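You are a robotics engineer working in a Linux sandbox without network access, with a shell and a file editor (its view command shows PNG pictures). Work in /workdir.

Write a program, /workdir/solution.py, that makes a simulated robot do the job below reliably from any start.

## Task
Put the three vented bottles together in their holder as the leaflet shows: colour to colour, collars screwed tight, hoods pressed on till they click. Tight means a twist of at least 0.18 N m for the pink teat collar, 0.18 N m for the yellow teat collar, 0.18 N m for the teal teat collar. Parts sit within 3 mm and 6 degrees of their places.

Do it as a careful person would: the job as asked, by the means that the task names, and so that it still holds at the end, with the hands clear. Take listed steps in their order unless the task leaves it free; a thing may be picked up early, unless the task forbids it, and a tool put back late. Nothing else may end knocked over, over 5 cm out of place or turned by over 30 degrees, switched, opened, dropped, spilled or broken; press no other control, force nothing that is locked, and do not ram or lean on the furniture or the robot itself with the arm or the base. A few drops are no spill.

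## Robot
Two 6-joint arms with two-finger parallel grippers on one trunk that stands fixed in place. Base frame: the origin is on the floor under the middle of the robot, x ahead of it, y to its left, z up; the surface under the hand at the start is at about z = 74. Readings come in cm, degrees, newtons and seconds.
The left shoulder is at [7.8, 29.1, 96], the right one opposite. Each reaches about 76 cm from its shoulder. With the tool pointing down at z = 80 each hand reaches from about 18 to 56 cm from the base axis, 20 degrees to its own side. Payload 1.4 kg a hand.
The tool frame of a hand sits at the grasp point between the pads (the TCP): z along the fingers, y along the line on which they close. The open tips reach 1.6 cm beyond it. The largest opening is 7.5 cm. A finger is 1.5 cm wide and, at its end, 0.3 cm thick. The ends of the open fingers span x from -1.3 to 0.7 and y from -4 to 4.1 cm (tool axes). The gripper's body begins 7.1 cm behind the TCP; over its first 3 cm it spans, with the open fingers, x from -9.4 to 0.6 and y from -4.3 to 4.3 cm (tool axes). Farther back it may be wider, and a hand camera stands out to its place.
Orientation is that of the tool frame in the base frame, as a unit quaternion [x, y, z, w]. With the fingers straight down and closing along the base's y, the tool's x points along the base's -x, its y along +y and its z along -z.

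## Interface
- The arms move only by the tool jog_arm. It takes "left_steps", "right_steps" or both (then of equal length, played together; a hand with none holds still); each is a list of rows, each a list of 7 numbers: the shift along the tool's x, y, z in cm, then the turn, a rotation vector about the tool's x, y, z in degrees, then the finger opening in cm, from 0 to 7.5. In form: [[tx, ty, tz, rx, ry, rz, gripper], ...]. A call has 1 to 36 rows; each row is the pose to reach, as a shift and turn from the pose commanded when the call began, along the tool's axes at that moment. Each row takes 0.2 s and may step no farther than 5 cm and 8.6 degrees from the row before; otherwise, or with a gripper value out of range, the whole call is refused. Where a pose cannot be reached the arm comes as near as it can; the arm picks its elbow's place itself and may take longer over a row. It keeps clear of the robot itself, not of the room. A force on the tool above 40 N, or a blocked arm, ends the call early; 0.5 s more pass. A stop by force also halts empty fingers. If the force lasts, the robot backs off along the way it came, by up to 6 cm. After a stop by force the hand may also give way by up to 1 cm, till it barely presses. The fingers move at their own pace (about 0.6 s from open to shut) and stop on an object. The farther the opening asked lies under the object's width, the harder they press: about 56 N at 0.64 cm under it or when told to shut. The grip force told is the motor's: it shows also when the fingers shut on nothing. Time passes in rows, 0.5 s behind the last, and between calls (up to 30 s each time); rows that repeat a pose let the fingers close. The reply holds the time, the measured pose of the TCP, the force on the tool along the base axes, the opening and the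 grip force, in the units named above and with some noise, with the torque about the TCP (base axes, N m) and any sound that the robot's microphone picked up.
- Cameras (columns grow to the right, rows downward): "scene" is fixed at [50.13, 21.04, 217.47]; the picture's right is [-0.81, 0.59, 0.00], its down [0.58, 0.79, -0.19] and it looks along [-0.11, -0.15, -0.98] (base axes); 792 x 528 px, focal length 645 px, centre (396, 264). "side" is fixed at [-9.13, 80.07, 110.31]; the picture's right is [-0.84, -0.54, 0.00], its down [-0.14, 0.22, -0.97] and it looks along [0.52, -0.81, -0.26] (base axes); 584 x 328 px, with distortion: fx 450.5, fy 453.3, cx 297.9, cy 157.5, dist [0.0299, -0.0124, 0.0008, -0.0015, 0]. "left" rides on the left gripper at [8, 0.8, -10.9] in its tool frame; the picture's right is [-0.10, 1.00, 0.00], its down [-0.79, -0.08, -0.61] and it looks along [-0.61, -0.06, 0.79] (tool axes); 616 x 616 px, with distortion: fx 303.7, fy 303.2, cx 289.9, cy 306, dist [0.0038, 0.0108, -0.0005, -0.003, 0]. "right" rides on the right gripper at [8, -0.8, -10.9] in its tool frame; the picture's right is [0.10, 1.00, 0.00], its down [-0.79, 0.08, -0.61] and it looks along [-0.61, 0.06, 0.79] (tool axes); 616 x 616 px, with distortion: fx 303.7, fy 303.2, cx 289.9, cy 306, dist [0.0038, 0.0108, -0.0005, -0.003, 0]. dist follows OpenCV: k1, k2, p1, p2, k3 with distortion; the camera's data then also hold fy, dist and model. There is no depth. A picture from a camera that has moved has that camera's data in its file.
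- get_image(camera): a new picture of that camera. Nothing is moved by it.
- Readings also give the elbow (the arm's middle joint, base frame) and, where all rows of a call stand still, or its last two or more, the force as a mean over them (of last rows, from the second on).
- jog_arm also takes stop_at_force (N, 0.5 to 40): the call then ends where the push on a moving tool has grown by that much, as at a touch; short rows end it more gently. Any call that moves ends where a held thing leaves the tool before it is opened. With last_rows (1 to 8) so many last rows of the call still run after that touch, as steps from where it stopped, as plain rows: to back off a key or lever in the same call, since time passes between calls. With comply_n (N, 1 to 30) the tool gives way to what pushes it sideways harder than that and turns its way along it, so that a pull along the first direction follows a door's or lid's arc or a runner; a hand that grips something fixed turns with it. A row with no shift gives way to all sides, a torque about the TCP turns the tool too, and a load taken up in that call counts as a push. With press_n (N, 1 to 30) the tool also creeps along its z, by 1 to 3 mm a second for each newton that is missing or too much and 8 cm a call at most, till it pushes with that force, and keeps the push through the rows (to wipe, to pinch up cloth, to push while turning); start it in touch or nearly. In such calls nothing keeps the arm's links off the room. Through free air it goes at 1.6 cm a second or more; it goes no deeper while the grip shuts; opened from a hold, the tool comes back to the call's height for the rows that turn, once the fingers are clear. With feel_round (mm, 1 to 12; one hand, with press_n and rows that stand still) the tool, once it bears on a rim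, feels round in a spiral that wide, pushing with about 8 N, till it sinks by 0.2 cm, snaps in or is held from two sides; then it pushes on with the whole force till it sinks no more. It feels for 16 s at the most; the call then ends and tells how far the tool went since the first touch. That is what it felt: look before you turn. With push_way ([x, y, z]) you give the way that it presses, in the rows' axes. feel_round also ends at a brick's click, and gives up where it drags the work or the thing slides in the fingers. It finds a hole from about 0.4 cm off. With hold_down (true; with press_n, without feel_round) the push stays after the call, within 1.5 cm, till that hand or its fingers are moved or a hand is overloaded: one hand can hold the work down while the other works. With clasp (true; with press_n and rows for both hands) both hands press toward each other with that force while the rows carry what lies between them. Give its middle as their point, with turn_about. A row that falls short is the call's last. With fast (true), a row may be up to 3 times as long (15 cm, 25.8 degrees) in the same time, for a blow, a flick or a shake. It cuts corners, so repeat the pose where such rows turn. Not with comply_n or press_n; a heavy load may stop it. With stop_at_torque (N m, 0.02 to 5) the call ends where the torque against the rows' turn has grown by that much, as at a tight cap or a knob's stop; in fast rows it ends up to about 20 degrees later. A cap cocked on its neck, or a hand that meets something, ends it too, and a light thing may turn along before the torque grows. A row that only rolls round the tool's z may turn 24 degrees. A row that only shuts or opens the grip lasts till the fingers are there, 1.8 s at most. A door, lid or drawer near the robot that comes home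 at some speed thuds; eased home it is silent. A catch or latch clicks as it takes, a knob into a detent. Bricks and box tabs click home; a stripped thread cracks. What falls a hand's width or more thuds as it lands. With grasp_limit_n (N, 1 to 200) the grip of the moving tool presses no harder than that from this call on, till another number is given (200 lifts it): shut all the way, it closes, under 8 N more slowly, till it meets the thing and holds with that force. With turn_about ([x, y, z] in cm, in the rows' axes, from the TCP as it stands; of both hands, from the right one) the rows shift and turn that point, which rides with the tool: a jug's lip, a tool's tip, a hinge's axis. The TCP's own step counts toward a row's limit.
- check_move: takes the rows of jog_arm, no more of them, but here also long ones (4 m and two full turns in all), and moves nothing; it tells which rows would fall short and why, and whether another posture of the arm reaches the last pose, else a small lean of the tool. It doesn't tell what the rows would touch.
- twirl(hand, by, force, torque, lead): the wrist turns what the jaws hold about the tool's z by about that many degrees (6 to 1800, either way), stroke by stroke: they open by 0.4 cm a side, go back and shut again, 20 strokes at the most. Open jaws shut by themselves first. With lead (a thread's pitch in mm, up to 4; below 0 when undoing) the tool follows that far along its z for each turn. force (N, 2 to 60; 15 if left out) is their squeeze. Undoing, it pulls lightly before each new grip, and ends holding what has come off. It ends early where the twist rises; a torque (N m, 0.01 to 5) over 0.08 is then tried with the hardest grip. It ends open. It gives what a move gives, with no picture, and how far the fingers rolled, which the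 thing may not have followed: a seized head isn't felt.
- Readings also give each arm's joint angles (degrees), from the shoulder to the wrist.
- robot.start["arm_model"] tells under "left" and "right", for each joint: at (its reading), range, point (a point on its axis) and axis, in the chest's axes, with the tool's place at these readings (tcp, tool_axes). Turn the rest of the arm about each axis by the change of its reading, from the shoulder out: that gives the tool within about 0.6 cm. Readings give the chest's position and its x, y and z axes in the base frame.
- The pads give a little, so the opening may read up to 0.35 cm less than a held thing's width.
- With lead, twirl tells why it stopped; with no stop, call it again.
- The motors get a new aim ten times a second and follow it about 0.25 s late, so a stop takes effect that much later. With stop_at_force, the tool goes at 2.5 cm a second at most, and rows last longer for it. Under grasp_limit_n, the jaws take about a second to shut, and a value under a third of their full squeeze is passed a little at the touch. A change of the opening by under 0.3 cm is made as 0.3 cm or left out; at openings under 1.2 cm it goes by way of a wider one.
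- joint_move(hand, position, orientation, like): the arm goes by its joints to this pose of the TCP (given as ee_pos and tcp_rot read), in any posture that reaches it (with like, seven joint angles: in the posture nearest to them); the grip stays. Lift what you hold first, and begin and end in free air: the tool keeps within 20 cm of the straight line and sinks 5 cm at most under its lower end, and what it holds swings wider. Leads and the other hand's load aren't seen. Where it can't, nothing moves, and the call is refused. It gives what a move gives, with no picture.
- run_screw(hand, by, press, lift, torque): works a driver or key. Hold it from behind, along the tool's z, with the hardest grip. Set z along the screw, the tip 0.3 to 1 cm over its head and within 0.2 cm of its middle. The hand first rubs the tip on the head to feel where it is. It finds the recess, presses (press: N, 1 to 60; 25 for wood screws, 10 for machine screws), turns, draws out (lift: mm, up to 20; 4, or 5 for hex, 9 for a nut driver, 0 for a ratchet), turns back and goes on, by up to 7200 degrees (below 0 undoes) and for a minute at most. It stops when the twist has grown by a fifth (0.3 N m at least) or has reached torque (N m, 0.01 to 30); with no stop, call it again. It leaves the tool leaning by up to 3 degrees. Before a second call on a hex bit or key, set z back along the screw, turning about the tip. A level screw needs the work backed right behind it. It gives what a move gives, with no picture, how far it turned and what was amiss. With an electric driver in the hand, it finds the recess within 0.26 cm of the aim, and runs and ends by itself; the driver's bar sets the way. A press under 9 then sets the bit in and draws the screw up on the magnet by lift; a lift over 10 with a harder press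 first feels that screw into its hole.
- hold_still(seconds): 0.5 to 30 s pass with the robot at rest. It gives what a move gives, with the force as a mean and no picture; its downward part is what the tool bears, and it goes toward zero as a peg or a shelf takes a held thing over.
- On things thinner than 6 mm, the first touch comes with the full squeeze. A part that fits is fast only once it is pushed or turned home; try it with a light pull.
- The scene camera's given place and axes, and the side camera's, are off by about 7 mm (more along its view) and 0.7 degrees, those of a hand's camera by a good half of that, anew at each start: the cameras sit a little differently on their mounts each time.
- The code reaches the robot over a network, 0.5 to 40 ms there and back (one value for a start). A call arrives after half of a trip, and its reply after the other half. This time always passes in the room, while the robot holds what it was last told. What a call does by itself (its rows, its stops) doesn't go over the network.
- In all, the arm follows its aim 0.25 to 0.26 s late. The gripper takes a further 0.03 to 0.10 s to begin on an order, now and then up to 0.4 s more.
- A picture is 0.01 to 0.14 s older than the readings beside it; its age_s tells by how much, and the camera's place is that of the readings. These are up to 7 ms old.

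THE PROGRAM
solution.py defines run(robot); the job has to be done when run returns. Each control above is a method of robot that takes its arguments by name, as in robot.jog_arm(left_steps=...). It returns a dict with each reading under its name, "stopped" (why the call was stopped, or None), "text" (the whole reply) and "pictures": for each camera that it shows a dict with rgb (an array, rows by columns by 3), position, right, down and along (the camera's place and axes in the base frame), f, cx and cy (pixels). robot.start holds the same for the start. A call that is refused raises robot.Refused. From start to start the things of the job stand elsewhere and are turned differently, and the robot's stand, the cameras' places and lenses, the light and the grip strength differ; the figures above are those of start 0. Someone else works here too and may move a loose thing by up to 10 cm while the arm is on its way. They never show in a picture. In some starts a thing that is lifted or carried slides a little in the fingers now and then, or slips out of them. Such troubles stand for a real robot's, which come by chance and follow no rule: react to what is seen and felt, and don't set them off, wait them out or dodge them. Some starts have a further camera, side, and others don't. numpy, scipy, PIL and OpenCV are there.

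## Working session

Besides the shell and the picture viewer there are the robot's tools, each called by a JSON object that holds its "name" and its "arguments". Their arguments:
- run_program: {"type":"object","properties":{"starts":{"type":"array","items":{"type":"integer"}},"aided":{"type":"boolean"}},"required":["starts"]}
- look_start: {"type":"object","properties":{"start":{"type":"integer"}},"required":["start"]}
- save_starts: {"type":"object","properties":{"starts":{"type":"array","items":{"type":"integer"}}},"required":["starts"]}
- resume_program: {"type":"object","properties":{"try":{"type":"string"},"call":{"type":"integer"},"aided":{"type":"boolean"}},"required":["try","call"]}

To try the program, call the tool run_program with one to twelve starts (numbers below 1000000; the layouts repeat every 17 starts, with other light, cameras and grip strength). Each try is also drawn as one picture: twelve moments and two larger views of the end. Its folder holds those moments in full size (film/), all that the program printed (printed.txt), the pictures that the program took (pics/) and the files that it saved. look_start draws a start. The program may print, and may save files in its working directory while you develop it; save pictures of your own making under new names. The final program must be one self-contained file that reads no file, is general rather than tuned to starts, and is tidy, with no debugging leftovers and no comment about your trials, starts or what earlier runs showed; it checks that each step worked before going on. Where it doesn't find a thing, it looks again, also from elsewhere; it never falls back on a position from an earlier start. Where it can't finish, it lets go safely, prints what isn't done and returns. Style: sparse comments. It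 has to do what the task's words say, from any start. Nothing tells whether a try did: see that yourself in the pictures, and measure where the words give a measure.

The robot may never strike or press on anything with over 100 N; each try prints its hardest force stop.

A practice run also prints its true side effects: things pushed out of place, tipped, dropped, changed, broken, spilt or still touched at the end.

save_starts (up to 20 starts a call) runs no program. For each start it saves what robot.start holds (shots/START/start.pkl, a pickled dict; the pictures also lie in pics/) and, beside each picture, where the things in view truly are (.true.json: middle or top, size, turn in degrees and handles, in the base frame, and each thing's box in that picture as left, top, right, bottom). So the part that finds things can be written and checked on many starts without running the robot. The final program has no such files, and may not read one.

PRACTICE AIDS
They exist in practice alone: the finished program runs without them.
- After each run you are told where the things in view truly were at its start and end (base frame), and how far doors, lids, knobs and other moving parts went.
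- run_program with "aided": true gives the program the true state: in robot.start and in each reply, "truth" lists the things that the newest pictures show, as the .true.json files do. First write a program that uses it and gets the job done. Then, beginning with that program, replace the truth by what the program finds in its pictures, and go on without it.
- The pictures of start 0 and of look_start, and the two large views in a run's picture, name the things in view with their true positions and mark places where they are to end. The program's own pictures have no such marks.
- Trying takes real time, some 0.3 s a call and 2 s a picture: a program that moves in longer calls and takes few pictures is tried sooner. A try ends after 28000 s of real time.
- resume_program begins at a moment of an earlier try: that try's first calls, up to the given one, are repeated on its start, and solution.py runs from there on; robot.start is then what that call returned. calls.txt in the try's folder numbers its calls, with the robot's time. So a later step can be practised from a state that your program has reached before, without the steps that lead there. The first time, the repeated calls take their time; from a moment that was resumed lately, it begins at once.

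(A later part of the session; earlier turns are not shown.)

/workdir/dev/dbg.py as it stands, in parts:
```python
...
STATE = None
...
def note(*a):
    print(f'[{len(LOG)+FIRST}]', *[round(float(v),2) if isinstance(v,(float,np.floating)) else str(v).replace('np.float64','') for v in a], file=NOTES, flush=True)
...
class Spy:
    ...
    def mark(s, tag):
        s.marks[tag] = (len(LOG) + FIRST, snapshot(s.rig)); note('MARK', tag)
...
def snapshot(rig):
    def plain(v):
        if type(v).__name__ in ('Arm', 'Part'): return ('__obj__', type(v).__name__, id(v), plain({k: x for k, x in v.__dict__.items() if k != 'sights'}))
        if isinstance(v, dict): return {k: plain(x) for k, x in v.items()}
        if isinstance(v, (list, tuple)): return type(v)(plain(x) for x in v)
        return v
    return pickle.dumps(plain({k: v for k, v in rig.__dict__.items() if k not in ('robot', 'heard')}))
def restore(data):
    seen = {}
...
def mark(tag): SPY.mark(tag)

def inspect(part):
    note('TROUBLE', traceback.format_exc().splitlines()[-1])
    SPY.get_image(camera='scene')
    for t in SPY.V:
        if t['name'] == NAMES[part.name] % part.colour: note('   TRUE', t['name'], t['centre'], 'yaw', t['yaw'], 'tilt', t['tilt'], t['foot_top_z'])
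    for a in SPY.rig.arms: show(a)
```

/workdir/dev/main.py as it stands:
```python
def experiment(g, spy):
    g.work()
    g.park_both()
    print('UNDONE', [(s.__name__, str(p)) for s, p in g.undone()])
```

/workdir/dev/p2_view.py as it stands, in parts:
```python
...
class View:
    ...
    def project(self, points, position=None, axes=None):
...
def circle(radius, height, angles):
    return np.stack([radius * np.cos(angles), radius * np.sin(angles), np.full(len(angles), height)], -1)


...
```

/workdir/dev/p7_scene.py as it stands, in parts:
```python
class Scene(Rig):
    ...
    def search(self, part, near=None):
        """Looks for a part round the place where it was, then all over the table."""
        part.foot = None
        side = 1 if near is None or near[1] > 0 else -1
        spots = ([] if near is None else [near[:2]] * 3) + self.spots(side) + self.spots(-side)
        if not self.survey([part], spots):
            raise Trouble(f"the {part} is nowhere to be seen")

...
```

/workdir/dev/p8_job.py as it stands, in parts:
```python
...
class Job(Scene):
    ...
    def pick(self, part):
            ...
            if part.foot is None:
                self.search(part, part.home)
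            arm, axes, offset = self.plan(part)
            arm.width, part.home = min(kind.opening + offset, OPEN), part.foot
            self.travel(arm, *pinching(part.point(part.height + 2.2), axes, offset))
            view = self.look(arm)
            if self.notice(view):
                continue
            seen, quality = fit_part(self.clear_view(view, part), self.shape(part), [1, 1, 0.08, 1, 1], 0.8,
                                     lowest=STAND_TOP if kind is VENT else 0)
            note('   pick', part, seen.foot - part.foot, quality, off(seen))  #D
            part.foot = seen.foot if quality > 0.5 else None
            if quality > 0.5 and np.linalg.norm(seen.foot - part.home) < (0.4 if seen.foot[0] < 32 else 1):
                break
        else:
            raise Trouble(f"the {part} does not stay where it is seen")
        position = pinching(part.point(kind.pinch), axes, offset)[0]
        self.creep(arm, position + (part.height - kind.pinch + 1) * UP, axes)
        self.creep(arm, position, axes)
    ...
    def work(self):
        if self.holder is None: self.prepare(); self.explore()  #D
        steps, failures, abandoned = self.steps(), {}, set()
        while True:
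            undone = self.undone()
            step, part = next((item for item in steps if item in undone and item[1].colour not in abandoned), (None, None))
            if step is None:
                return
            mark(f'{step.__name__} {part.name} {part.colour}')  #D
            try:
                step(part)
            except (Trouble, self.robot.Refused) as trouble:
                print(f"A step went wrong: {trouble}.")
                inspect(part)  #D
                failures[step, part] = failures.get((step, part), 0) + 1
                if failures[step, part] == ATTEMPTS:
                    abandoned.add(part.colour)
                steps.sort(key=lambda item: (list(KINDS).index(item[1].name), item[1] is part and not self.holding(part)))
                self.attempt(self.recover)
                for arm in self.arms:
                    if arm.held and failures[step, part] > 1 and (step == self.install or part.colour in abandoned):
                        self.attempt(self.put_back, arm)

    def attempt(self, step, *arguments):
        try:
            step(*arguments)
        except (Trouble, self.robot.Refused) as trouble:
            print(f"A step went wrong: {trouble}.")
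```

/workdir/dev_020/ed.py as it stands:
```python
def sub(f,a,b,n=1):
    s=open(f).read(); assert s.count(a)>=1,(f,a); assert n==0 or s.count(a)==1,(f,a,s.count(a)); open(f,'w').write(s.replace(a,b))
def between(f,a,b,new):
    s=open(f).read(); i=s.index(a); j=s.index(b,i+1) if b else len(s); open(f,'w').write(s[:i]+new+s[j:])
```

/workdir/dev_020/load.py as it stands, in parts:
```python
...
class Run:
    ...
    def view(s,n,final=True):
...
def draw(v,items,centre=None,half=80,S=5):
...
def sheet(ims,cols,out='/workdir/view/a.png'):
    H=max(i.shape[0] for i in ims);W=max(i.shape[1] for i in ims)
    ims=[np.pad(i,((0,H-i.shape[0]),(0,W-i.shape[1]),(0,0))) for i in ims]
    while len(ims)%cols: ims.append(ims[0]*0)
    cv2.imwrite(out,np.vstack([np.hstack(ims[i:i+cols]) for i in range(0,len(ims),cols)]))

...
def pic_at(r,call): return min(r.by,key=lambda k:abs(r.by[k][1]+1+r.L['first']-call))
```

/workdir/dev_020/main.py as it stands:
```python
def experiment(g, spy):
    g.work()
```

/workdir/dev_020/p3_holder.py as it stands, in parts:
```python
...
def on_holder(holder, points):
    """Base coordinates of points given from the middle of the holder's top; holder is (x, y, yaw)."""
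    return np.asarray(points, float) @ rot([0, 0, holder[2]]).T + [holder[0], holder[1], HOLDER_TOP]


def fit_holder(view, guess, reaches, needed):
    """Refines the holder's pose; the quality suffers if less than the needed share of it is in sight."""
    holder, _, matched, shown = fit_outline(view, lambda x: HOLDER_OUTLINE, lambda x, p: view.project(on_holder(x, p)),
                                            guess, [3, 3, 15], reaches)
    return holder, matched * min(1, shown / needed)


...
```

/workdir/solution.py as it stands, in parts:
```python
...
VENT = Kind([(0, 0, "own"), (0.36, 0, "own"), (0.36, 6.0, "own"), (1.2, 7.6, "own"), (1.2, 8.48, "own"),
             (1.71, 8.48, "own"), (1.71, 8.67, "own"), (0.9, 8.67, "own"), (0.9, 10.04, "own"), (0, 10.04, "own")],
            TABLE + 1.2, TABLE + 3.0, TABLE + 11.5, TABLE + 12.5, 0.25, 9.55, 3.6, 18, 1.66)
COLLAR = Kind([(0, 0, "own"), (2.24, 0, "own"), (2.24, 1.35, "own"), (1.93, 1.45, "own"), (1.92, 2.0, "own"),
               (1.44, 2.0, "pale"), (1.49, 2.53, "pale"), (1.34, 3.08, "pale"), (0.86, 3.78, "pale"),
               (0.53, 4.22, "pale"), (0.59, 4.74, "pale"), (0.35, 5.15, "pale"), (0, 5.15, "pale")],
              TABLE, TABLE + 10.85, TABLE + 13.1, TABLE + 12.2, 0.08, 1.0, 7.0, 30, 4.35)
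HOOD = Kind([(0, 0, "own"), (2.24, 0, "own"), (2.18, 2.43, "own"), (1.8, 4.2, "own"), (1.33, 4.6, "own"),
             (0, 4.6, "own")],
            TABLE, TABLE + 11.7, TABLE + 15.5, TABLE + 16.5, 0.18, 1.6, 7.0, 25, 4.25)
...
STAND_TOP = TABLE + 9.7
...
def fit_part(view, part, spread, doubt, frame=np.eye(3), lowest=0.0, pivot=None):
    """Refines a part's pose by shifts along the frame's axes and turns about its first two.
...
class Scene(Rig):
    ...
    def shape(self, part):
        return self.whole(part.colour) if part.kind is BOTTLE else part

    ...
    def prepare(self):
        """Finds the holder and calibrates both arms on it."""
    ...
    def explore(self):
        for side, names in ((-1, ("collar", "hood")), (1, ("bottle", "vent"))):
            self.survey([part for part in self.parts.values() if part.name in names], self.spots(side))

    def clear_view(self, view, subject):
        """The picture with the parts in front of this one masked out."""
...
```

```bash
cd /workdir/dev; cat > t_e.py <<'E'
from ed import *
sub('p8_job.py','''            seen, quality = fit_part(self.clear_view(view, part), self.shape(part), [1, 1, 0.08, 1, 1], 0.8,
                                     lowest=STAND_TOP if kind is VENT else 0)
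''','''            seen, view = self.shape(part), self.clear_view(view, part)
            for spread, doubt in (([1, 1, 0.08, 1, 1], 0.8), ([1, 1, 0.6, 0.5, 0.5], 0.3)):
                seen, quality = fit_part(view, seen, spread, doubt, lowest=STAND_TOP if kind is VENT else 0)
''')
sub('p8_job.py','''        if self.holder is None: self.prepare(); self.explore()  #D
''','')
between('p8_job.py','    def attempt(self',None,'''    def attempt(self, step, *arguments):
        try:
            step(*arguments)
        except (Trouble, self.robot.Refused) as trouble:
            print(f"A step went wrong: {trouble}.")
            return False
        return True

    def perform(self):
        if self.attempt(self.prepare):
            self.attempt(self.explore)
            self.work()
        for arm in self.arms:
            if arm.held:
                self.attempt(self.put_back, arm)
        self.attempt(self.park_both)
        missing = [f"the {part} is not " + ("fastened" if part.placed else "in its place") for part in self.parts.values()
                   if not part.placed or part.kind in (COLLAR, HOOD) and not part.fast]
        print("Not done: " + "; ".join(missing) + "." if missing else "All three bottles are put together.")


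def run(robot):
    Job(robot).perform()
''')
open('main.py','w').write('''def experiment(g, spy):
    if STATE:
        g.prepare = g.explore = lambda: None
    g.perform()
''')
sub('dbg.py',"if k not in ('robot', 'heard')}))\ndef restore","if k not in ('robot', 'heard', 'prepare', 'explore')}))\ndef restore")
E
python3 t_e.py; cat > final.sh <<'E'
#!/bin/sh
cd /workdir/dev; cat p[0-9]_*.py | grep -v '  #D$' > ../solution.py; python3 -m py_compile ../solution.py; wc -l ../solution.py; grep -n "note(\|mark('\|inspect(\|#D" ../solution.py; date
E
chmod +x final.sh; ./mk.sh main.py
```

```text
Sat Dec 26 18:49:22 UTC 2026
```

{"name": "run_program", "arguments": {"starts": [37,38,39,40,41,42,43,44,45,46,47,48], "aided": true}}

```text
start 37: the program ran to its end; ended at 1050 s after 533 calls; force stops 0; side effects: none; picture: runs/024_start37/film.png
truly, at the start (base frame, cm): bottle holder middle [36.6, 3.5, 75.8], turned -98.0 degrees; pink vented bottle middle [41.1, 34.8, 79.2], turned -149.0 degrees; vent tube middle [50.3, 32.3, 80.2], turned -83.0 degrees; yellow vented bottle middle [23.4, 20.4, 79.2], turned -84.0 degrees; vent tube middle [51.0, 26.9, 80.2], turned -83.0 degrees; teal vented bottle middle [29.5, 33.8, 79.2], turned -59.0 degrees; vent tube middle [51.7, 21.4, 80.2], turned -83.0 degrees; pink teat collar middle [29.7, -30.4, 76.6], turned 6.0 degrees; pink bottle hood middle [53.2, -10.3, 76.3], turned -33.0 degrees; yellow teat collar middle [36.1, -15.7, 76.6], turned -29.0 degrees; yellow bottle hood middle [49.7, -34.0, 76.3], turned 16.0 degrees; teal teat collar middle [24.6, -17.5, 76.6], turned 14.0 degrees; teal bottle hood middle [60.9, -24.0, 76.3], turned -19.0 degrees; drying stand middle [51.0, 26.9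, 78.8], turned -83.0 degrees; leaflet middle [70.7, 8.7, 87.3], turned -96.0 degrees
truly, at the end (base frame, cm): bottle holder middle [36.6, 3.5, 75.8], turned -98.0 degrees; pink vented bottle middle [37.6, 11.5, 80.3], turned 86.0 degrees; vent tube middle [37.6, 11.4, 82.0], turned -173.0 degrees; yellow vented bottle middle [36.5, 3.5, 80.3], turned -110.0 degrees; vent tube middle [35.5, -4.4, 82.0], turned -93.0 degrees; teal vented bottle middle [35.5, -4.4, 80.3], turned -175.0 degrees; vent tube middle [36.6, 3.5, 82.0], turned -168.0 degrees; pink teat collar middle [37.6, 11.5, 86.9], turned 159.0 degrees; pink bottle hood middle [37.6, 11.5, 88.0], turned -13.0 degrees; yellow teat collar middle [36.5, 3.5, 86.9], turned 71.0 degrees; yellow bottle hood middle [36.5, 3.5, 88.0], turned 70.0 degrees; teal teat collar middle [35.5, -4.4, 86.9], turned 68.0 degrees; teal bottle hood middle [35.5, -4.4, 88.0], turned 16.0 degrees; drying stand middle [51.0, 26.9, 78.8], turned -83.0 degrees
All three bottles are put together.

start 38: the program ran to its end; ended at 1118 s after 574 calls; force stops 0; side effects: none; picture: runs/024_start38/film.png
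truly, at the start (base frame, cm): bottle holder middle [46.0, 1.9, 75.8], turned -60.0 degrees; pink vented bottle middle [39.8, 20.4, 79.2], turned -75.0 degrees; vent tube middle [55.2, 36.4, 80.2], turned -105.0 degrees; yellow vented bottle middle [36.0, 28.1, 79.2], turned -82.0 degrees; vent tube middle [53.8, 31.1, 80.2], turned -105.0 degrees; teal vented bottle middle [28.3, 41.2, 79.2], turned -102.0 degrees; vent tube middle [52.3, 25.8, 80.2], turned -105.0 degrees; pink teat collar middle [31.4, -34.8, 76.6], turned 14.0 degrees; pink bottle hood middle [51.0, -18.3, 76.3], turned 9.0 degrees; yellow teat collar middle [29.1, -12.0, 76.6], turned -24.0 degrees; yellow bottle hood middle [52.4, -36.1, 76.3], turned -13.0 degrees; teal teat collar middle [36.0, -19.6, 76.6], turned 7.0 degrees; teal bottle hood middle [59.3, -21.5, 76.3], turned -23.0 degrees; drying stand middle [53.8, 31.1, 78.8], turned -105.0 degrees
truly, at the end (base frame, cm): bottle holder middle [46.0, 1.9, 75.8], turned -60.0 degrees; pink vented bottle middle [41.9, 8.9, 80.3], turned -104.0 degrees; vent tube middle [41.8, 9.0, 82.0], turned -159.0 degrees; yellow vented bottle middle [45.8, 1.9, 80.3], turned -106.0 degrees; vent tube middle [50.0, -5.1, 82.0], turned 132.0 degrees; teal vented bottle middle [49.9, -5.1, 80.3], turned 137.0 degrees; vent tube middle [45.9, 1.9, 82.0], turned -138.0 degrees; pink teat collar middle [41.9, 8.9, 86.9], turned -157.0 degrees; pink bottle hood middle [41.9, 8.9, 88.0], turned 72.0 degrees; yellow teat collar middle [45.8, 1.9, 86.9], turned 107.0 degrees; yellow bottle hood middle [45.8, 1.9, 88.0], turned 73.0 degrees; teal teat collar middle [49.9, -5.1, 86.9], turned 139.0 degrees; teal bottle hood middle [49.9, -5.1, 88.0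], turned 39.0 degrees; drying stand middle [53.8, 31.1, 78.8], turned -105.0 degrees
All three bottles are put together.

start 39: the program ran to its end; ended at 1059 s after 531 calls; force stops 0; side effects: none; picture: runs/024_start39/film.png
truly, at the start (base frame, cm): bottle holder middle [42.6, 4.7, 75.8], turned -97.0 degrees; pink vented bottle middle [36.6, 37.0, 79.2], turned -103.0 degrees; vent tube middle [48.6, 33.7, 80.2], turned -76.0 degrees; yellow vented bottle middle [25.0, 21.6, 79.2], turned -60.0 degrees; vent tube middle [50.0, 28.3, 80.2], turned -76.0 degrees; teal vented bottle middle [26.6, 35.7, 79.2], turned -59.0 degrees; vent tube middle [51.4, 23.0, 80.2], turned -76.0 degrees; pink teat collar middle [25.1, -35.2, 76.6], turned 37.0 degrees; pink bottle hood middle [54.4, -17.4, 76.3], turned 24.0 degrees; yellow teat collar middle [29.6, -13.3, 76.6], turned 7.0 degrees; yellow bottle hood middle [35.1, -29.3, 76.3], turned -1.0 degrees; teal teat collar middle [26.7, -21.7, 76.6], turned 5.0 degrees; teal bottle hood middle [54.8, -24.4, 76.3], turned 0.0 degrees; drying stand middle [50.0, 28.3, 78.8], turned -76.0 degrees; leaflet middle [70.3, 0.0, 87.3], turned -92.0 degrees
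truly, at the end (base frame, cm): bottle holder middle [42.6, 4.7, 75.8], turned -97.0 degrees; pink vented bottle middle [43.5, 12.7, 80.3], turned 124.0 degrees; vent tube middle [43.6, 12.7, 82.0], turned -169.0 degrees; yellow vented bottle middle [42.5, 4.8, 80.3], turned -126.0 degrees; vent tube middle [41.6, -3.2, 82.0], turned -93.0 degrees; teal vented bottle middle [41.6, -3.2, 80.3], turned -173.0 degrees; vent tube middle [42.5, 4.7, 82.0], turned -165.0 degrees; pink teat collar middle [43.5, 12.7, 86.9], turned -156.0 degrees; pink bottle hood middle [43.5, 12.7, 88.0], turned 118.0 degrees; yellow teat collar middle [42.5, 4.8, 86.9], turned 64.0 degrees; yellow bottle hood middle [42.5, 4.8, 88.0], turned 51.0 degrees; teal teat collar middle [41.6, -3.2, 86.9], turned 99.0 degrees; teal bottle hood middle [41.6, -3.2, 88.0], turned 31.0 degrees; drying stand middle [49.8, 28.5, 78.8], turned -76.0 degrees
All three bottles are put together.

start 40: the program ran to its end; ended at 1155 s after 594 calls; force stops 0; side effects: none; picture: runs/024_start40/film.png
truly, at the start (base frame, cm): bottle holder middle [41.8, 6.3, 75.8], turned -60.0 degrees; pink vented bottle middle [39.0, 26.1, 79.2], turned -108.0 degrees; vent tube middle [49.7, 42.9, 80.2], turned -86.0 degrees; yellow vented bottle middle [23.8, 22.7, 79.2], turned -69.0 degrees; vent tube middle [50.1, 37.5, 80.2], turned -86.0 degrees; teal vented bottle middle [25.6, 33.9, 79.2], turned -44.0 degrees; vent tube middle [50.6, 32.0, 80.2], turned -86.0 degrees; pink teat collar middle [31.8, -33.1, 76.6], turned 16.0 degrees; pink bottle hood middle [38.6, -13.4, 76.3], turned -12.0 degrees; yellow teat collar middle [29.9, -15.7, 76.6], turned -18.0 degrees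; yellow bottle hood middle [48.8, -32.4, 76.3], turned 30.0 degrees; teal teat collar middle [33.5, -23.8, 76.6], turned 37.0 degrees; teal bottle hood middle [46.8, -14.0, 76.3], turned -11.0 degrees; drying stand middle [50.1, 37.5, 78.8], turned -86.0 degrees
truly, at the end (base frame, cm): bottle holder middle [41.8, 6.3, 75.8], turned -60.0 degrees; pink vented bottle middle [37.8, 13.2, 80.3], turned -153.0 degrees; vent tube middle [37.9, 13.1, 82.0], turned -146.0 degrees; yellow vented bottle middle [41.7, 6.3, 80.3], turned -50.0 degrees; vent tube middle [45.7, -0.8, 82.0], turned 143.0 degrees; teal vented bottle middle [45.6, -0.8, 80.3], turned -173.0 degrees; vent tube middle [41.7, 6.3, 82.0], turned -132.0 degrees; pink teat collar middle [37.8, 13.2, 86.9], turned 163.0 degrees; pink bottle hood middle [37.8, 13.2, 88.0], turned 45.0 degrees; yellow teat collar middle [41.7, 6.3, 86.9], turned 69.0 degrees; yellow bottle hood middle [41.7, 6.3, 88.0], turned 109.0 degrees; teal teat collar middle [45.6, -0.8, 86.9], turned 164.0 degrees; teal bottle hood middle [45.6, -0.8, 88.0], turned 43.0 degrees; drying stand middle [50.0, 37.4, 78.8], turned -86.0 degrees
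All three bottles are put together.

start 41: the program ran to its end; ended at 1151 s after 591 calls; force stops 0; side effects: none; picture: runs/024_start41/film.png
truly, at the start (base frame, cm): bottle holder middle [44.0, 5.1, 75.8], turned -68.0 degrees; pink vented bottle middle [36.2, 35.6, 79.2], turned -98.0 degrees; vent tube middle [49.3, 41.9, 80.2], turned -74.0 degrees; yellow vented bottle middle [30.0, 21.9, 79.2], turned -96.0 degrees; vent tube middle [50.8, 36.6, 80.2], turned -74.0 degrees; teal vented bottle middle [25.9, 33.0, 79.2], turned -56.0 degrees; vent tube middle [52.3, 31.3, 80.2], turned -74.0 degrees; pink teat collar middle [39.9, -25.9, 76.6], turned -5.0 degrees; pink bottle hood middle [54.6, -13.6, 76.3], turned -7.0 degrees; yellow teat collar middle [23.8, -14.3, 76.6], turned 18.0 degrees; yellow bottle hood middle [54.6, -35.2, 76.3], turned 22.0 degrees; teal teat collar middle [33.9, -15.0, 76.6], turned -29.0 degrees; teal bottle hood middle [55.1, -22.3, 76.3], turned 25.0 degrees; drying stand middle [50.8, 36.6, 78.8], turned -74.0 degrees
truly, at the end (base frame, cm): bottle holder middle [44.0, 5.1, 75.8], turned -68.0 degrees; pink vented bottle middle [40.9, 12.6, 80.3], turned -159.0 degrees; vent tube middle [46.9, -2.3, 82.0], turned -120.0 degrees; yellow vented bottle middle [43.8, 5.1, 80.3], turned -134.0 degrees; vent tube middle [40.9, 12.5, 82.0], turned -123.0 degrees; teal vented bottle middle [46.9, -2.3, 80.3], turned 165.0 degrees; vent tube middle [43.9, 5.2, 82.0], turned -93.0 degrees; pink teat collar middle [40.9, 12.6, 86.9], turned 149.0 degrees; pink bottle hood middle [40.9, 12.6, 88.0], turned 76.0 degrees; yellow teat collar middle [43.8, 5.1, 86.9], turned 90.0 degrees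; yellow bottle hood middle [43.8, 5.1, 88.0], turned 102.0 degrees; teal teat collar middle [46.9, -2.3, 86.9], turned 79.0 degrees; teal bottle hood middle [46.9, -2.3, 88.0], turned 80.0 degrees; drying stand middle [50.7, 36.6, 78.8], turned -74.0 degrees
All three bottles are put together.

start 42: the program ran to its end; ended at 1083 s after 544 calls; force stops 0; side effects: none; picture: runs/024_start42/film.png
truly, at the start (base frame, cm): bottle holder middle [41.9, -0.3, 75.8], turned -88.0 degrees; pink vented bottle middle [43.1, 23.5, 79.2], turned -150.0 degrees; vent tube middle [55.0, 36.8, 80.2], turned -98.0 degrees; yellow vented bottle middle [33.3, 26.1, 79.2], turned -114.0 degrees; vent tube middle [54.2, 31.3, 80.2], turned -98.0 degrees; teal vented bottle middle [32.8, 35.8, 79.2], turned -85.0 degrees; vent tube middle [53.4, 25.9, 80.2], turned -98.0 degrees; pink teat collar middle [31.3, -35.5, 76.6], turned 35.0 degrees; pink bottle hood middle [39.4, -18.7, 76.3], turned -17.0 degrees; yellow teat collar middle [29.6, -14.6, 76.6], turned -18.0 degrees; yellow bottle hood middle [42.2, -26.9, 76.3], turned -19.0 degrees; teal teat collar middle [31.9, -25.8, 76.6], turned -28.0 degrees; teal bottle hood middle [52.3, -27.5, 76.3], turned -14.0 degrees; drying stand middle [54.2, 31.3, 78.8], turned -98.0 degrees; leaflet middle [70.7, -3.6, 87.3], turned -83.0 degrees
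truly, at the end (base frame, cm): bottle holder middle [41.8, -0.3, 75.8], turned -88.0 degrees; pink vented bottle middle [41.5, 7.7, 80.3], turned 122.0 degrees; vent tube middle [42.0, -0.4, 82.0], turned -149.0 degrees; yellow vented bottle middle [41.9, -0.4, 80.3], turned -171.0 degrees; vent tube middle [42.2, -8.3, 82.0], turned 163.0 degrees; teal vented bottle middle [42.2, -8.3, 80.3], turned -123.0 degrees; vent tube middle [41.5, 7.7, 82.0], turned -169.0 degrees; pink teat collar middle [41.5, 7.7, 86.9], turned -175.0 degrees; pink bottle hood middle [41.5, 7.7, 88.0], turned 43.0 degrees; yellow teat collar middle [41.9, -0.4, 86.9], turned 95.0 degrees; yellow bottle hood middle [41.9, -0.4, 88.0], turned 22.0 degrees; teal teat collar middle [42.2, -8.3, 86.9], turned 122.0 degrees; teal bottle hood middle [42.2, -8.3, 88.0], turned 35.0 degrees; drying stand middle [54.2, 31.4, 78.8], turned -98.0 degrees
All three bottles are put together.

start 43: the program ran to its end; ended at 1087 s after 547 calls; force stops 0; side effects: none; picture: runs/024_start43/film.png
truly, at the start (base frame, cm): bottle holder middle [39.5, 4.2, 75.8], turned -81.0 degrees; pink vented bottle middle [37.9, 37.9, 79.2], turned -99.0 degrees; vent tube middle [53.9, 41.4, 80.2], turned -99.0 degrees; yellow vented bottle middle [40.5, 29.8, 79.2], turned -101.0 degrees; vent tube middle [53.0, 36.0, 80.2], turned -99.0 degrees; teal vented bottle middle [28.1, 25.1, 79.2], turned -75.0 degrees; vent tube middle [52.2, 30.5, 80.2], turned -99.0 degrees; pink teat collar middle [24.5, -27.8, 76.6], turned -7.0 degrees; pink bottle hood middle [42.4, -14.2, 76.3], turned -4.0 degrees; yellow teat collar middle [25.0, -13.4, 76.6], turned 2.0 degrees;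 yellow bottle hood middle [32.0, -29.1, 76.3], turned -26.0 degrees; teal teat collar middle [22.5, -21.1, 76.6], turned -3.0 degrees; teal bottle hood middle [50.7, -17.5, 76.3], turned 9.0 degrees; drying stand middle [53.0, 36.0, 78.8], turned -99.0 degrees; leaflet middle [72.4, 1.9, 87.3], turned -78.0 degrees
truly, at the end (base frame, cm): bottle holder middle [39.5, 4.2, 75.8], turned -81.0 degrees; pink vented bottle middle [38.2, 12.2, 80.3], turned 172.0 degrees; vent tube middle [38.2, 12.1, 82.0], turned -167.0 degrees; yellow vented bottle middle [39.5, 4.3, 80.3], turned -153.0 degrees; vent tube middle [41.0, -3.6, 82.0], turned 172.0 degrees; teal vented bottle middle [40.9, -3.6, 80.3], turned -61.0 degrees; vent tube middle [39.4, 4.3, 82.0], turned -173.0 degrees; pink teat collar middle [38.2, 12.2, 86.9], turned 53.0 degrees; pink bottle hood middle [38.2, 12.2, 88.0], turned 35.0 degrees; yellow teat collar middle [39.5, 4.3, 86.9], turned 55.0 degrees; yellow bottle hood middle [39.5, 4.3, 88.0], turned 0.0 degrees; teal teat collar middle [40.9, -3.6, 86.9], turned 82.0 degrees; teal bottle hood middle [40.9, -3.6, 88.0], turned 47.0 degrees; drying stand middle [53.0, 36.0, 78.8], turned -99.0 degrees
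All three bottles are put together.

start 44: the program ran to its end; ended at 1180 s after 603 calls; force stops 0; side effects: none; picture: runs/024_start44/film.png
truly, at the start (base frame, cm): bottle holder middle [41.1, 3.3, 75.8], turned -85.0 degrees; pink vented bottle middle [42.7, 29.6, 79.2], turned -110.0 degrees; vent tube middle [52.1, 38.6, 80.2], turned -91.0 degrees; yellow vented bottle middle [34.5, 23.6, 79.2], turned -122.0 degrees; vent tube middle [52.0, 33.1, 80.2], turned -91.0 degrees; teal vented bottle middle [30.4, 36.6, 79.2], turned -41.0 degrees; vent tube middle [52.0, 27.6, 80.2], turned -91.0 degrees; pink teat collar middle [25.2, -28.8, 76.6], turned 9.0 degrees; pink bottle hood middle [50.6, -11.8, 76.3], turned -2.0 degrees; yellow teat collar middle [27.6, -13.9, 76.6], turned -23.0 degrees; yellow bottle hood middle [44.7, -32.7, 76.3], turned 23.0 degrees; teal teat collar middle [37.0, -18.0, 76.6], turned -34.0 degrees; teal bottle hood middle [54.6, -24.0, 76.3], turned 19.0 degrees; drying stand middle [52.0, 33.1, 78.8], turned -91.0 degrees
truly, at the end (base frame, cm): bottle holder middle [41.1, 3.3, 75.8], turned -85.0 degrees; pink vented bottle middle [40.4, 11.2, 80.3], turned 156.0 degrees; vent tube middle [40.3, 11.2, 82.0], turned -174.0 degrees; yellow vented bottle middle [41.0, 3.4, 80.3], turned 157.0 degrees; vent tube middle [41.9, -4.6, 82.0], turned 163.0 degrees; teal vented bottle middle [41.9, -4.7, 80.3], turned -130.0 degrees; vent tube middle [41.0, 3.4, 82.0], turned -160.0 degrees; pink teat collar middle [40.4, 11.2, 86.9], turned 76.0 degrees; pink bottle hood middle [40.4, 11.2, 88.0], turned 54.0 degrees; yellow teat collar middle [41.0, 3.4, 86.9], turned 52.0 degrees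; yellow bottle hood middle [41.0, 3.4, 88.0], turned 82.0 degrees; teal teat collar middle [41.9, -4.7, 86.9], turned 116.0 degrees; teal bottle hood middle [41.9, -4.7, 88.0], turned 58.0 degrees; drying stand middle [52.0, 33.2, 78.8], turned -91.0 degrees
A step went wrong: the pink hood has not clicked.
All three bottles are put together.

start 45: the program ran to its end; ended at 1043 s after 524 calls; force stops 0; side effects: none; picture: runs/024_start45/film.png
truly, at the start (base frame, cm): bottle holder middle [37.4, 3.8, 75.8], turned -101.0 degrees; pink vented bottle middle [43.2, 35.8, 79.2], turned -133.0 degrees; vent tube middle [53.1, 38.7, 80.2], turned -78.0 degrees; yellow vented bottle middle [35.5, 21.0, 79.2], turned -81.0 degrees; vent tube middle [54.3, 33.3, 80.2], turned -78.0 degrees; teal vented bottle middle [29.6, 40.6, 79.2], turned -86.0 degrees; vent tube middle [55.5, 27.9, 80.2], turned -78.0 degrees; pink teat collar middle [41.8, -25.5, 76.6], turned -11.0 degrees; pink bottle hood middle [40.9, -15.4, 76.3], turned -5.0 degrees; yellow teat collar middle [26.4, -15.1, 76.6], turned 31.0 degrees; yellow bottle hood middle [48.9, -34.5, 76.3], turned -16.0 degrees; teal teat collar middle [22.6, -22.8, 76.6], turned 0.0 degrees; teal bottle hood middle [60.8, -13.8, 76.3], turned 13.0 degrees; drying stand middle [54.3, 33.3, 78.8], turned -78.0 degrees
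truly, at the end (base frame, cm): bottle holder middle [37.4, 3.8, 75.8], turned -101.0 degrees; pink vented bottle middle [38.8, 11.8, 80.3], turned 103.0 degrees; vent tube middle [38.8, 11.9, 82.0], turned -172.0 degrees; yellow vented bottle middle [37.3, 3.9, 80.3], turned -178.0 degrees; vent tube middle [37.3, 3.9, 82.0], turned 134.0 degrees; teal vented bottle middle [36.0, -4.2, 80.3], turned 168.0 degrees; vent tube middle [36.0, -4.2, 82.0], turned -100.0 degrees; pink teat collar middle [38.8, 11.8, 86.9], turned 83.0 degrees; pink bottle hood middle [38.8, 11.8, 88.0], turned 25.0 degrees; yellow teat collar middle [37.3, 3.9, 86.9], turned 81.0 degrees; yellow bottle hood middle [37.3, 3.9, 88.0], turned 26.0 degrees; teal teat collar middle [36.0, -4.2, 86.9], turned 62.0 degrees; teal bottle hood middle [36.0, -4.2, 88.0], turned 37.0 degrees; drying stand middle [54.2, 33.4, 78.8], turned -77.0 degrees
All three bottles are put together.

start 46: the program ran to its end; ended at 1095 s after 554 calls; force stops 0; side effects: none; picture: runs/024_start46/film.png
truly, at the start (base frame, cm): bottle holder middle [44.2, 2.2, 75.8], turned -111.0 degrees; pink vented bottle middle [37.6, 37.0, 79.2], turned -96.0 degrees; vent tube middle [57.6, 34.3, 80.2], turned -96.0 degrees; yellow vented bottle middle [29.5, 25.3, 79.2], turned -110.0 degrees; vent tube middle [57.0, 28.8, 80.2], turned -96.0 degrees; teal vented bottle middle [30.3, 39.3, 79.2], turned -88.0 degrees; vent tube middle [56.4, 23.4, 80.2], turned -96.0 degrees; pink teat collar middle [28.4, -33.9, 76.6], turned -20.0 degrees; pink bottle hood middle [47.8, -16.0, 76.3], turned 15.0 degrees; yellow teat collar middle [32.4, -17.0, 76.6], turned 1.0 degrees; yellow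 bottle hood middle [46.4, -32.3, 76.3], turned -1.0 degrees; teal teat collar middle [36.7, -24.1, 76.6], turned -9.0 degrees; teal bottle hood middle [55.6, -26.3, 76.3], turned -16.0 degrees; drying stand middle [57.0, 28.8, 78.8], turned -96.0 degrees
truly, at the end (base frame, cm): bottle holder middle [44.2, 2.2, 75.8], turned -111.0 degrees; pink vented bottle middle [47.0, 9.5, 80.3], turned -170.0 degrees; vent tube middle [41.3, -5.3, 82.0], turned -133.0 degrees; yellow vented bottle middle [44.1, 2.2, 80.3], turned 130.0 degrees; vent tube middle [44.0, 2.2, 82.0], turned -168.0 degrees; teal vented bottle middle [41.2, -5.3, 80.3], turned -138.0 degrees; vent tube middle [47.1, 9.5, 82.0], turned -112.0 degrees; pink teat collar middle [47.0, 9.5, 86.9], turned -177.0 degrees; pink bottle hood middle [47.0, 9.5, 88.0], turned 41.0 degrees; yellow teat collar middle [44.1, 2.2, 86.9], turned 101.0 degrees; yellow bottle hood middle [44.1, 2.2, 88.0], turned 38.0 degrees; teal teat collar middle [41.2, -5.3, 86.9], turned 106.0 degrees; teal bottle hood middle [41.2, -5.3, 88.0], turned 5.0 degrees; drying stand middle [56.9, 28.9, 78.8], turned -96.0 degrees
All three bottles are put together.

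start 47: the program ran to its end; ended at 1085 s after 546 calls; force stops 0; side effects: none; picture: runs/024_start47/film.png
truly, at the start (base frame, cm): bottle holder middle [41.8, 5.5, 75.8], turned -108.0 degrees; pink vented bottle middle [42.1, 35.9, 79.2], turned -151.0 degrees; vent tube middle [59.0, 37.0, 80.2], turned -73.0 degrees; yellow vented bottle middle [33.0, 24.1, 79.2], turned -80.0 degrees; vent tube middle [60.6, 31.7, 80.2], turned -73.0 degrees; teal vented bottle middle [26.0, 32.3, 79.2], turned -44.0 degrees; vent tube middle [62.2, 26.5, 80.2], turned -73.0 degrees; pink teat collar middle [29.5, -31.6, 76.6], turned 13.0 degrees; pink bottle hood middle [50.0, -17.6, 76.3], turned 13.0 degrees; yellow teat collar middle [27.9, -16.4, 76.6], turned 9.0 degrees; yellow bottle hood middle [44.6, -35.9, 76.3], turned 38.0 degrees; teal teat collar middle [38.3, -18.4, 76.6], turned -28.0 degrees; teal bottle hood middle [40.6, -26.0, 76.3], turned 4.0 degrees; drying stand middle [60.6, 31.7, 78.8], turned -73.0 degrees
truly, at the end (base frame, cm): bottle holder middle [41.8, 5.5, 75.8], turned -108.0 degrees; pink vented bottle middle [44.3, 13.1, 80.3], turned 142.0 degrees; vent tube middle [44.4, 13.1, 82.0], turned -102.0 degrees; yellow vented bottle middle [41.8, 5.6, 80.3], turned 155.0 degrees; vent tube middle [39.4, -2.1, 82.0], turned -114.0 degrees; teal vented bottle middle [39.3, -2.1, 80.3], turned -169.0 degrees; vent tube middle [41.8, 5.6, 82.0], turned -178.0 degrees; pink teat collar middle [44.3, 13.1, 86.9], turned -136.0 degrees; pink bottle hood middle [44.3, 13.1, 88.0], turned 44.0 degrees; yellow teat collar middle [41.7, 5.6, 86.9], turned 32.0 degrees; yellow bottle hood middle [41.7,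 5.6, 88.0], turned 80.0 degrees; teal teat collar middle [39.3, -2.1, 86.9], turned 89.0 degrees; teal bottle hood middle [39.3, -2.1, 88.0], turned 18.0 degrees; drying stand middle [60.4, 32.0, 78.8], turned -73.0 degrees
All three bottles are put together.

start 48: the program ran to its end; ended at 1103 s after 549 calls; force stops 0; side effects: none; picture: runs/024_start48/film.png
truly, at the start (base frame, cm): bottle holder middle [38.7, 3.3, 75.8], turned -110.0 degrees; pink vented bottle middle [37.4, 35.3, 79.2], turned -127.0 degrees; vent tube middle [59.8, 38.9, 80.2], turned -118.0 degrees; yellow vented bottle middle [36.0, 21.0, 79.2], turned -93.0 degrees; vent tube middle [57.2, 34.1, 80.2], turned -118.0 degrees; teal vented bottle middle [28.7, 35.9, 79.2], turned -71.0 degrees; vent tube middle [54.6, 29.2, 80.2], turned -118.0 degrees; pink teat collar middle [26.7, -35.1, 76.6], turned 5.0 degrees; pink bottle hood middle [46.7, -14.1, 76.3], turned 33.0 degrees; yellow teat collar middle [36.4, -15.8, 76.6], turned 7.0 degrees; yellow bottle hood middle [33.6, -31.5, 76.3], turned -12.0 degrees; teal teat collar middle [24.0, -22.8, 76.6], turned 31.0 degrees; teal bottle hood middle [42.8, -23.3, 76.3], turned -24.0 degrees; drying stand middle [57.2, 34.1, 78.8], turned -118.0 degrees; leaflet middle [68.4, -1.1, 87.3], turned -98.0 degrees
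truly, at the end (base frame, cm): bottle holder middle [38.7, 3.3, 75.8], turned -110.0 degrees; pink vented bottle middle [41.5, 10.8, 80.3], turned 102.0 degrees; vent tube middle [41.5, 10.9, 82.0], turned 150.0 degrees; yellow vented bottle middle [38.6, 3.3, 80.3], turned 151.0 degrees; vent tube middle [36.0, -4.3, 82.0], turned 133.0 degrees; teal vented bottle middle [35.9, -4.3, 80.3], turned 164.0 degrees; vent tube middle [38.7, 3.4, 82.0], turned 137.0 degrees; pink teat collar middle [41.5, 10.8, 86.9], turned 52.0 degrees; pink bottle hood middle [41.5, 10.8, 88.0], turned 50.0 degrees; yellow teat collar middle [38.6, 3.3, 86.9], turned 85.0 degrees; yellow bottle hood middle [38.6, 3.3, 88.0], turned 28.0 degrees; teal teat collar middle [35.9, -4.3, 86.9], turned -124.0 degrees; teal bottle hood middle [35.9, -4.3, 88.0], turned -3.0 degrees; drying stand middle [57.2, 34.4, 78.8], turned -117.0 degrees
All three bottles are put together.
```

```bash
cd /workdir/runs; grep -B22 -A45 TROUBLE 024_start44/notes.txt | grep "press\|TROUBLE\|heard\|check\|TRUE" | cut -c1-170; echo; for d in 024*; do echo $d $(grep " press .*True" $d/notes.txt | awk '{print $4}') '|' $(grep -c " down " $d/notes.txt) '|' $(grep -B2 "TRUE rel" $d/notes.txt | grep twist | awk '{print $3":"$4"/"$5}') '|' $(grep "TRUE rel" $d/notes.txt | awk '{print $4}'); done
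```

```text
[479]    check pink hood [-0.15  0.36  0.43] 3.62 0.61 ERR [-0.02 -0.31  0.13] tilt 9
[479]    check pink hood [-0.02  0.47  0.18] 6.94 0.65 ERR [ 0.19 -0.15 -0.12] tilt 9
[479] MARK press hood pink
[486]    press 10 6.5 [-0.2  0.4  9.3] [0.07 0.   0.13] False
[487]    press 10 9.0 [-0.3  1.1 12.6] [0.07 0.   0.08] False
[488]    press 10 11.5 [ 2.1  0.1 16. ] [0.05 0.02 0.05] False
[489]    press 10 14.0 [ 1.3 -0.5 15.9] [0.03 0.02 0.01] False
[490]    press 10 16.5 [-0.3 -0.7 18.8] [ 0.04  0.05 -0.01] False
[491]    press 10 19.0 [ 1.1 -0.4 22.1] [-0.02  0.05 -0.05] False
[492]    press 10 21.5 [-1.7  2.  22.2] [-0.01  0.05 -0.08] False
[493]    press 10 24.0 [-1.8  1.8 25.3] [-0.08  0.06 -0.25] False
[497]    check pink hood [-0.07  0.01  0.08] 0.61 0.75 ERR [ 0.    0.05 -0.02] tilt 0
[497] TROUBLE <run_path>.Trouble: the pink hood has not clicked
[498]    TRUE pink bottle hood [40.4, 11.2, 88.1] yaw 54.0 tilt 0 [85.8, 90.4]
[512]    over yellow hood [-0.06 -0.14] 1.73 0.26 TRUE miss [-0.1 -0.1] tilt 1 foot 92.3
[516]    over yellow hood [ 0.07 -0.01] 0.07 0.11 TRUE miss [0. 0.] tilt 0 foot 90.6
[523]    check yellow hood [-0.01 -0.08  0.21] 0.3 0.72 ERR [-0.04 -0.09  0.11] tilt 0
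[523]    check yellow hood [-0.09  0.11  0.13] 0.37 0.67 ERR [-0.13  0.1   0.03] tilt 0
[523] MARK press hood yellow
[534]    press 10 6.5 [ 6.  -2.9  7.8] [-0.02 -0.03  0.06] False

024_start37 19.0 16.5 16.5 | 30 | 2.5:0.34/0.21 3.5:0.47/0.34 2.5:0.32/0.28 3.5:0.48/0.35 3.5:0.45/0.27 4.5:0.5/0.35 | 72.0 -179.0 -117.0
024_start38 16.5 21.5 16.5 | 30 | 3.5:0.33/0.24 4.5:0.43/0.32 3.5:0.42/0.24 4.5:0.46/0.3 3.5:0.4/0.24 4.5:0.47/0.32 | -54.0 -147.0 1.0
024_start39 16.5 19.0 21.5 | 30 | 3.5:0.44/0.25 4.5:0.49/0.37 2.5:0.28/0.22 3.5:0.42/0.27 2.5:0.41/0.38 | 80.0 -171.0 -88.0
024_start40 19.0 16.5 19.0 | 32 | 3.5:0.35/0.24 4.5:0.5/0.31 4.5:0.4/0.21 5.5:0.49/0.35 3.5:0.32/0.22 4.5:0.41/0.3 | -44.0 118.0 -23.0
024_start41 19.0 21.5 21.5 | 30 | 3.5:0.44/0.24 4.5:0.56/0.3 3.5:0.34/0.22 4.5:0.45/0.28 2.5:0.25/0.16 3.5:0.45/0.29 | -53.0 -137.0 -87.0
024_start42 16.5 21.5 19.0 | 30 | 2.5:0.3/0.25 3.5:0.39/0.35 2.5:0.32/0.17 3.5:0.48/0.32 2.5:0.34/0.24 3.5:0.43/0.38 | 62.0 -93.0 -115.0
024_start43 19.0 16.5 19.0 | 30 | 3.5:0.37/0.18 4.5:0.49/0.33 3.5:0.4/0.25 4.5:0.57/0.4 2.5:0.31/0.23 3.5:0.39/0.32 | -119.0 -152.0 143.0
024_start44 21.5 21.5 19.0 | 30 | 3.5:0.36/0.27 4.5:0.46/0.32 2.5:0.25/0.23 3.5:0.39/0.3 2.5:0.38/0.21 3.5:0.46/0.27 | -81.0 -106.0 -114.0
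024_start45 16.5 16.5 16.5 | 30 | 2.5:0.28/0.21 3.5:0.38/0.29 4.5:0.46/0.24 5.5:0.54/0.35 3.5:0.48/0.25 4.5:0.45/0.37 | -20.0 -102.0 -107.0
024_start46 21.5 16.5 19.0 | 30 | 2.5:0.38/0.18 3.5:0.46/0.31 3.5:0.44/0.2 4.5:0.61/0.33 3.5:0.37/0.3 4.5:0.48/0.34 | -7.0 -29.0 -116.0
024_start47 16.5 19.0 21.5 | 30 | 2.5:0.4/0.26 3.5:0.48/0.31 3.5:0.34/0.21 4.5:0.52/0.34 2.5:0.29/0.28 3.5:0.4/0.4 | 82.0 -123.0 -101.0
024_start48 16.5 16.5 16.5 | 30 | 3.5:0.36/0.19 4.5:0.44/0.29 2.5:0.33/0.25 3.5:0.49/0.32 3.5:0.36/0.24 4.5:0.4/0.32 | -49.0 -67.0 72.0
```

```bash
cd /workdir/dev; cat > t_end.py <<'E'
import sys,glob,pickle,numpy as np
np.set_printoptions(precision=2,suppress=True,linewidth=200)
for d in sorted(glob.glob('/workdir/runs/%s*'%sys.argv[1])):
    L=pickle.load(open(d+'/log.pkl','rb')); T={}
    for l in L['log']:
        for t in l[2].get('truth',[]): T[t['name']]=t
    h=T['bottle holder']; row=[]
    for c,a in (('pink',-8),('yellow',0),('teal',8)):
        y=np.radians(h['yaw']); hole=np.array(h['centre'][:2])+a*np.array([np.cos(y),np.sin(y)])
        b=T[c+' vented bottle']; hd=T[c+' bottle hood']
        row.append(f"{np.linalg.norm(b['centre'][:2]-hole):.2f}/{np.linalg.norm(hd['centre'][:2]-hole):.2f} t{b['tilt']}")
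    print(d[-10:],*row)
E
python3 t_end.py 024; cd ../runs; for d in 024*; do grep " held " $d/notes.txt | awk -v d=$d '{print d, $0}' | python3 -c "
import sys,re
for l in sys.stdin:
    m=re.search(r'held (.*?) \[(.*?)\] \[(.*?)\]',l); v=[float(x) for x in m.group(2).split()]; s=float(m.group(3).split()[0])
    if max(abs(x) for x in v)>0.35 or abs(s)>3: print(l[:170].rstrip())"; grep -H "moved\| pick .* 0\.[0-4][0-9]* ERR\| pick .* 0.0 " $d/notes.txt | cut -c1-150; done
```

```text
24_start37 0.14/0.14 t0 0.10/0.10 t0 0.03/0.03 t0
24_start38 0.12/0.12 t0 0.20/0.20 t0 0.12/0.12 t0
24_start39 0.10/0.10 t0 0.14/0.14 t0 0.05/0.05 t0
24_start40 0.03/0.03 t0 0.10/0.10 t0 0.26/0.26 t0
24_start41 0.13/0.13 t0 0.20/0.20 t0 0.10/0.10 t0
24_start42 0.02/0.02 t0 0.14/0.14 t0 0.12/0.12 t0
24_start43 0.11/0.11 t0 0.10/0.10 t0 0.18/0.18 t0
24_start44 0.07/0.07 t0 0.14/0.14 t0 0.11/0.11 t0
24_start45 0.19/0.19 t0 0.14/0.14 t0 0.19/0.19 t0
24_start46 0.18/0.18 t0 0.10/0.10 t0 0.14/0.14 t0
24_start47 0.03/0.03 t0 0.10/0.14 t0 0.03/0.03 t0
24_start48 0.07/0.07 t0 0.10/0.10 t0 0.10/0.10 t0
024_start38/notes.txt:[182]       moved teal collar [ 0.78 -2.04  0.07] 0.71 ERR [ 0.65 -0.66  0.04] tilt 0
024_start39/notes.txt:[182]       moved pink collar [ 0.89 -5.58  0.38] 0.93 ERR [ 0.58 -0.99  0.35] tilt 0
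024_start40 [136]       held vent for the teal bottle [-0.41  0.    0.18] [0.37 0.16] [1.72, 1.24] ERR [ 0.22 -0.12 -0.01] tilt 1
024_start42 [153]       held vent for the yellow bottle [ 0.58  0.   -0.14] [-0.09 -0.33] [1.53, 1.11] ERR [ 0.13 -0.25  0.09] tilt 1
024_start42 [475]       held yellow hood [-0.38 -0.    0.13] [ 0.   -0.22] [1.71, 0.42] ERR [-0.04 -0.07  0.02] tilt 1
024_start46 [126]       held vent for the teal bottle [ 0.19  0.   -0.74] [ 0.9  -0.26] [1.55, 1.45] ERR [ 0.29 -0.07 -0.  ] tilt 0
024_start46 [419]       held teal bottle [ 0.08 -0.   -0.53] [ 1.4  -0.33] [1.72, 1.62] ERR [ 0.06 -0.03  0.05] tilt 1
024_start46/notes.txt:[270]    pick yellow collar [ 0.46 -0.01 -0.77] 0.15 ERR [ 0.27  1.2  -0.8 ] tilt 0
024_start47 [128]       held vent for the teal bottle [-0.08  0.   -0.37] [ 0.08 -0.17] [1.51, 1.41] ERR [ 0.07 -0.11  0.08] tilt 0
024_start48/notes.txt:[348]       moved teal collar [-0.13 -6.64 -0.03] 0.81 ERR [ 0.28  0.98 -0.06] tilt 1
024_start48/notes.txt:[350]    pick teal collar [ 0.64 -0.18 -0.14] 0.08 ERR [ 0.92  1.49 -0.19] tilt 0
```

```bash
cd /workdir/dev; cat > t_a.py <<'E'
import sys; sys.argv=sys.argv[:1]
exec(open('t_seat.py').read())
r=Run('024_start40'); ims=[]
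ang=np.radians(np.arange(0,360,8))
for call in (12,14):
    n=pic_at(r,call); v=r.view(n); h=r.L['holder']
    h,q=fit_holder(v,h,(14,9,5,3,2),0.3); print(h,q)
    items=[(v.project(on_holder(h,circle(rr,0,ang))),c) for rr,c in ((2.42,(0,0,255)),(2.72,(0,255,0)))]
    ims.append(draw(v,items,v.project(on_holder(h,[0,0,0])),60,7))
sheet(ims,2)
E
python3 t_a.py; awk '/MARK install hood pink/,/MARK press hood pink/' ../runs/024_start44/notes.txt | grep "held\|over\|down\|check\|grip" | cut -c1-170
```

```text
[ 41.96   6.71 -59.93] 0.7995495495495496
[ 41.96   6.51 -60.29] 0.815668202764977
[461]    grip [0.07 0.05 0.06] 4.18
[466]       held pink hood [-0.29 -0.    0.01] [0.   0.23] [1.56, 1.46] ERR [-0.23  0.08 -0.01] tilt 1
[466]    over pink hood [ 0.4  -0.27] 1.69 0.07 TRUE miss [ 0.4 -0.2] tilt 1 foot 92.2
[472]       held pink hood [ 0.04 -0.   -0.05] [-0.01  0.23] [1.56, 1.48] ERR [-0.13  0.05 -0.11] tilt 0
[472]    over pink hood [-0.05  0.1 ] -0.21 0.17 TRUE miss [-0.1  0.2] tilt 0 foot 90.3
[473]    down [-0.07  0.19] -0.12 [3.8 2.9 0.7]
[474]    down [-0.06  0.26] 0.39 [-1.  -1.7  1.6]
[479]    check pink hood [-0.15  0.36  0.43] 3.62 0.61 ERR [-0.02 -0.31  0.13] tilt 9
[479]    check pink hood [-0.02  0.47  0.18] 6.94 0.65 ERR [ 0.19 -0.15 -0.12] tilt 9
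```

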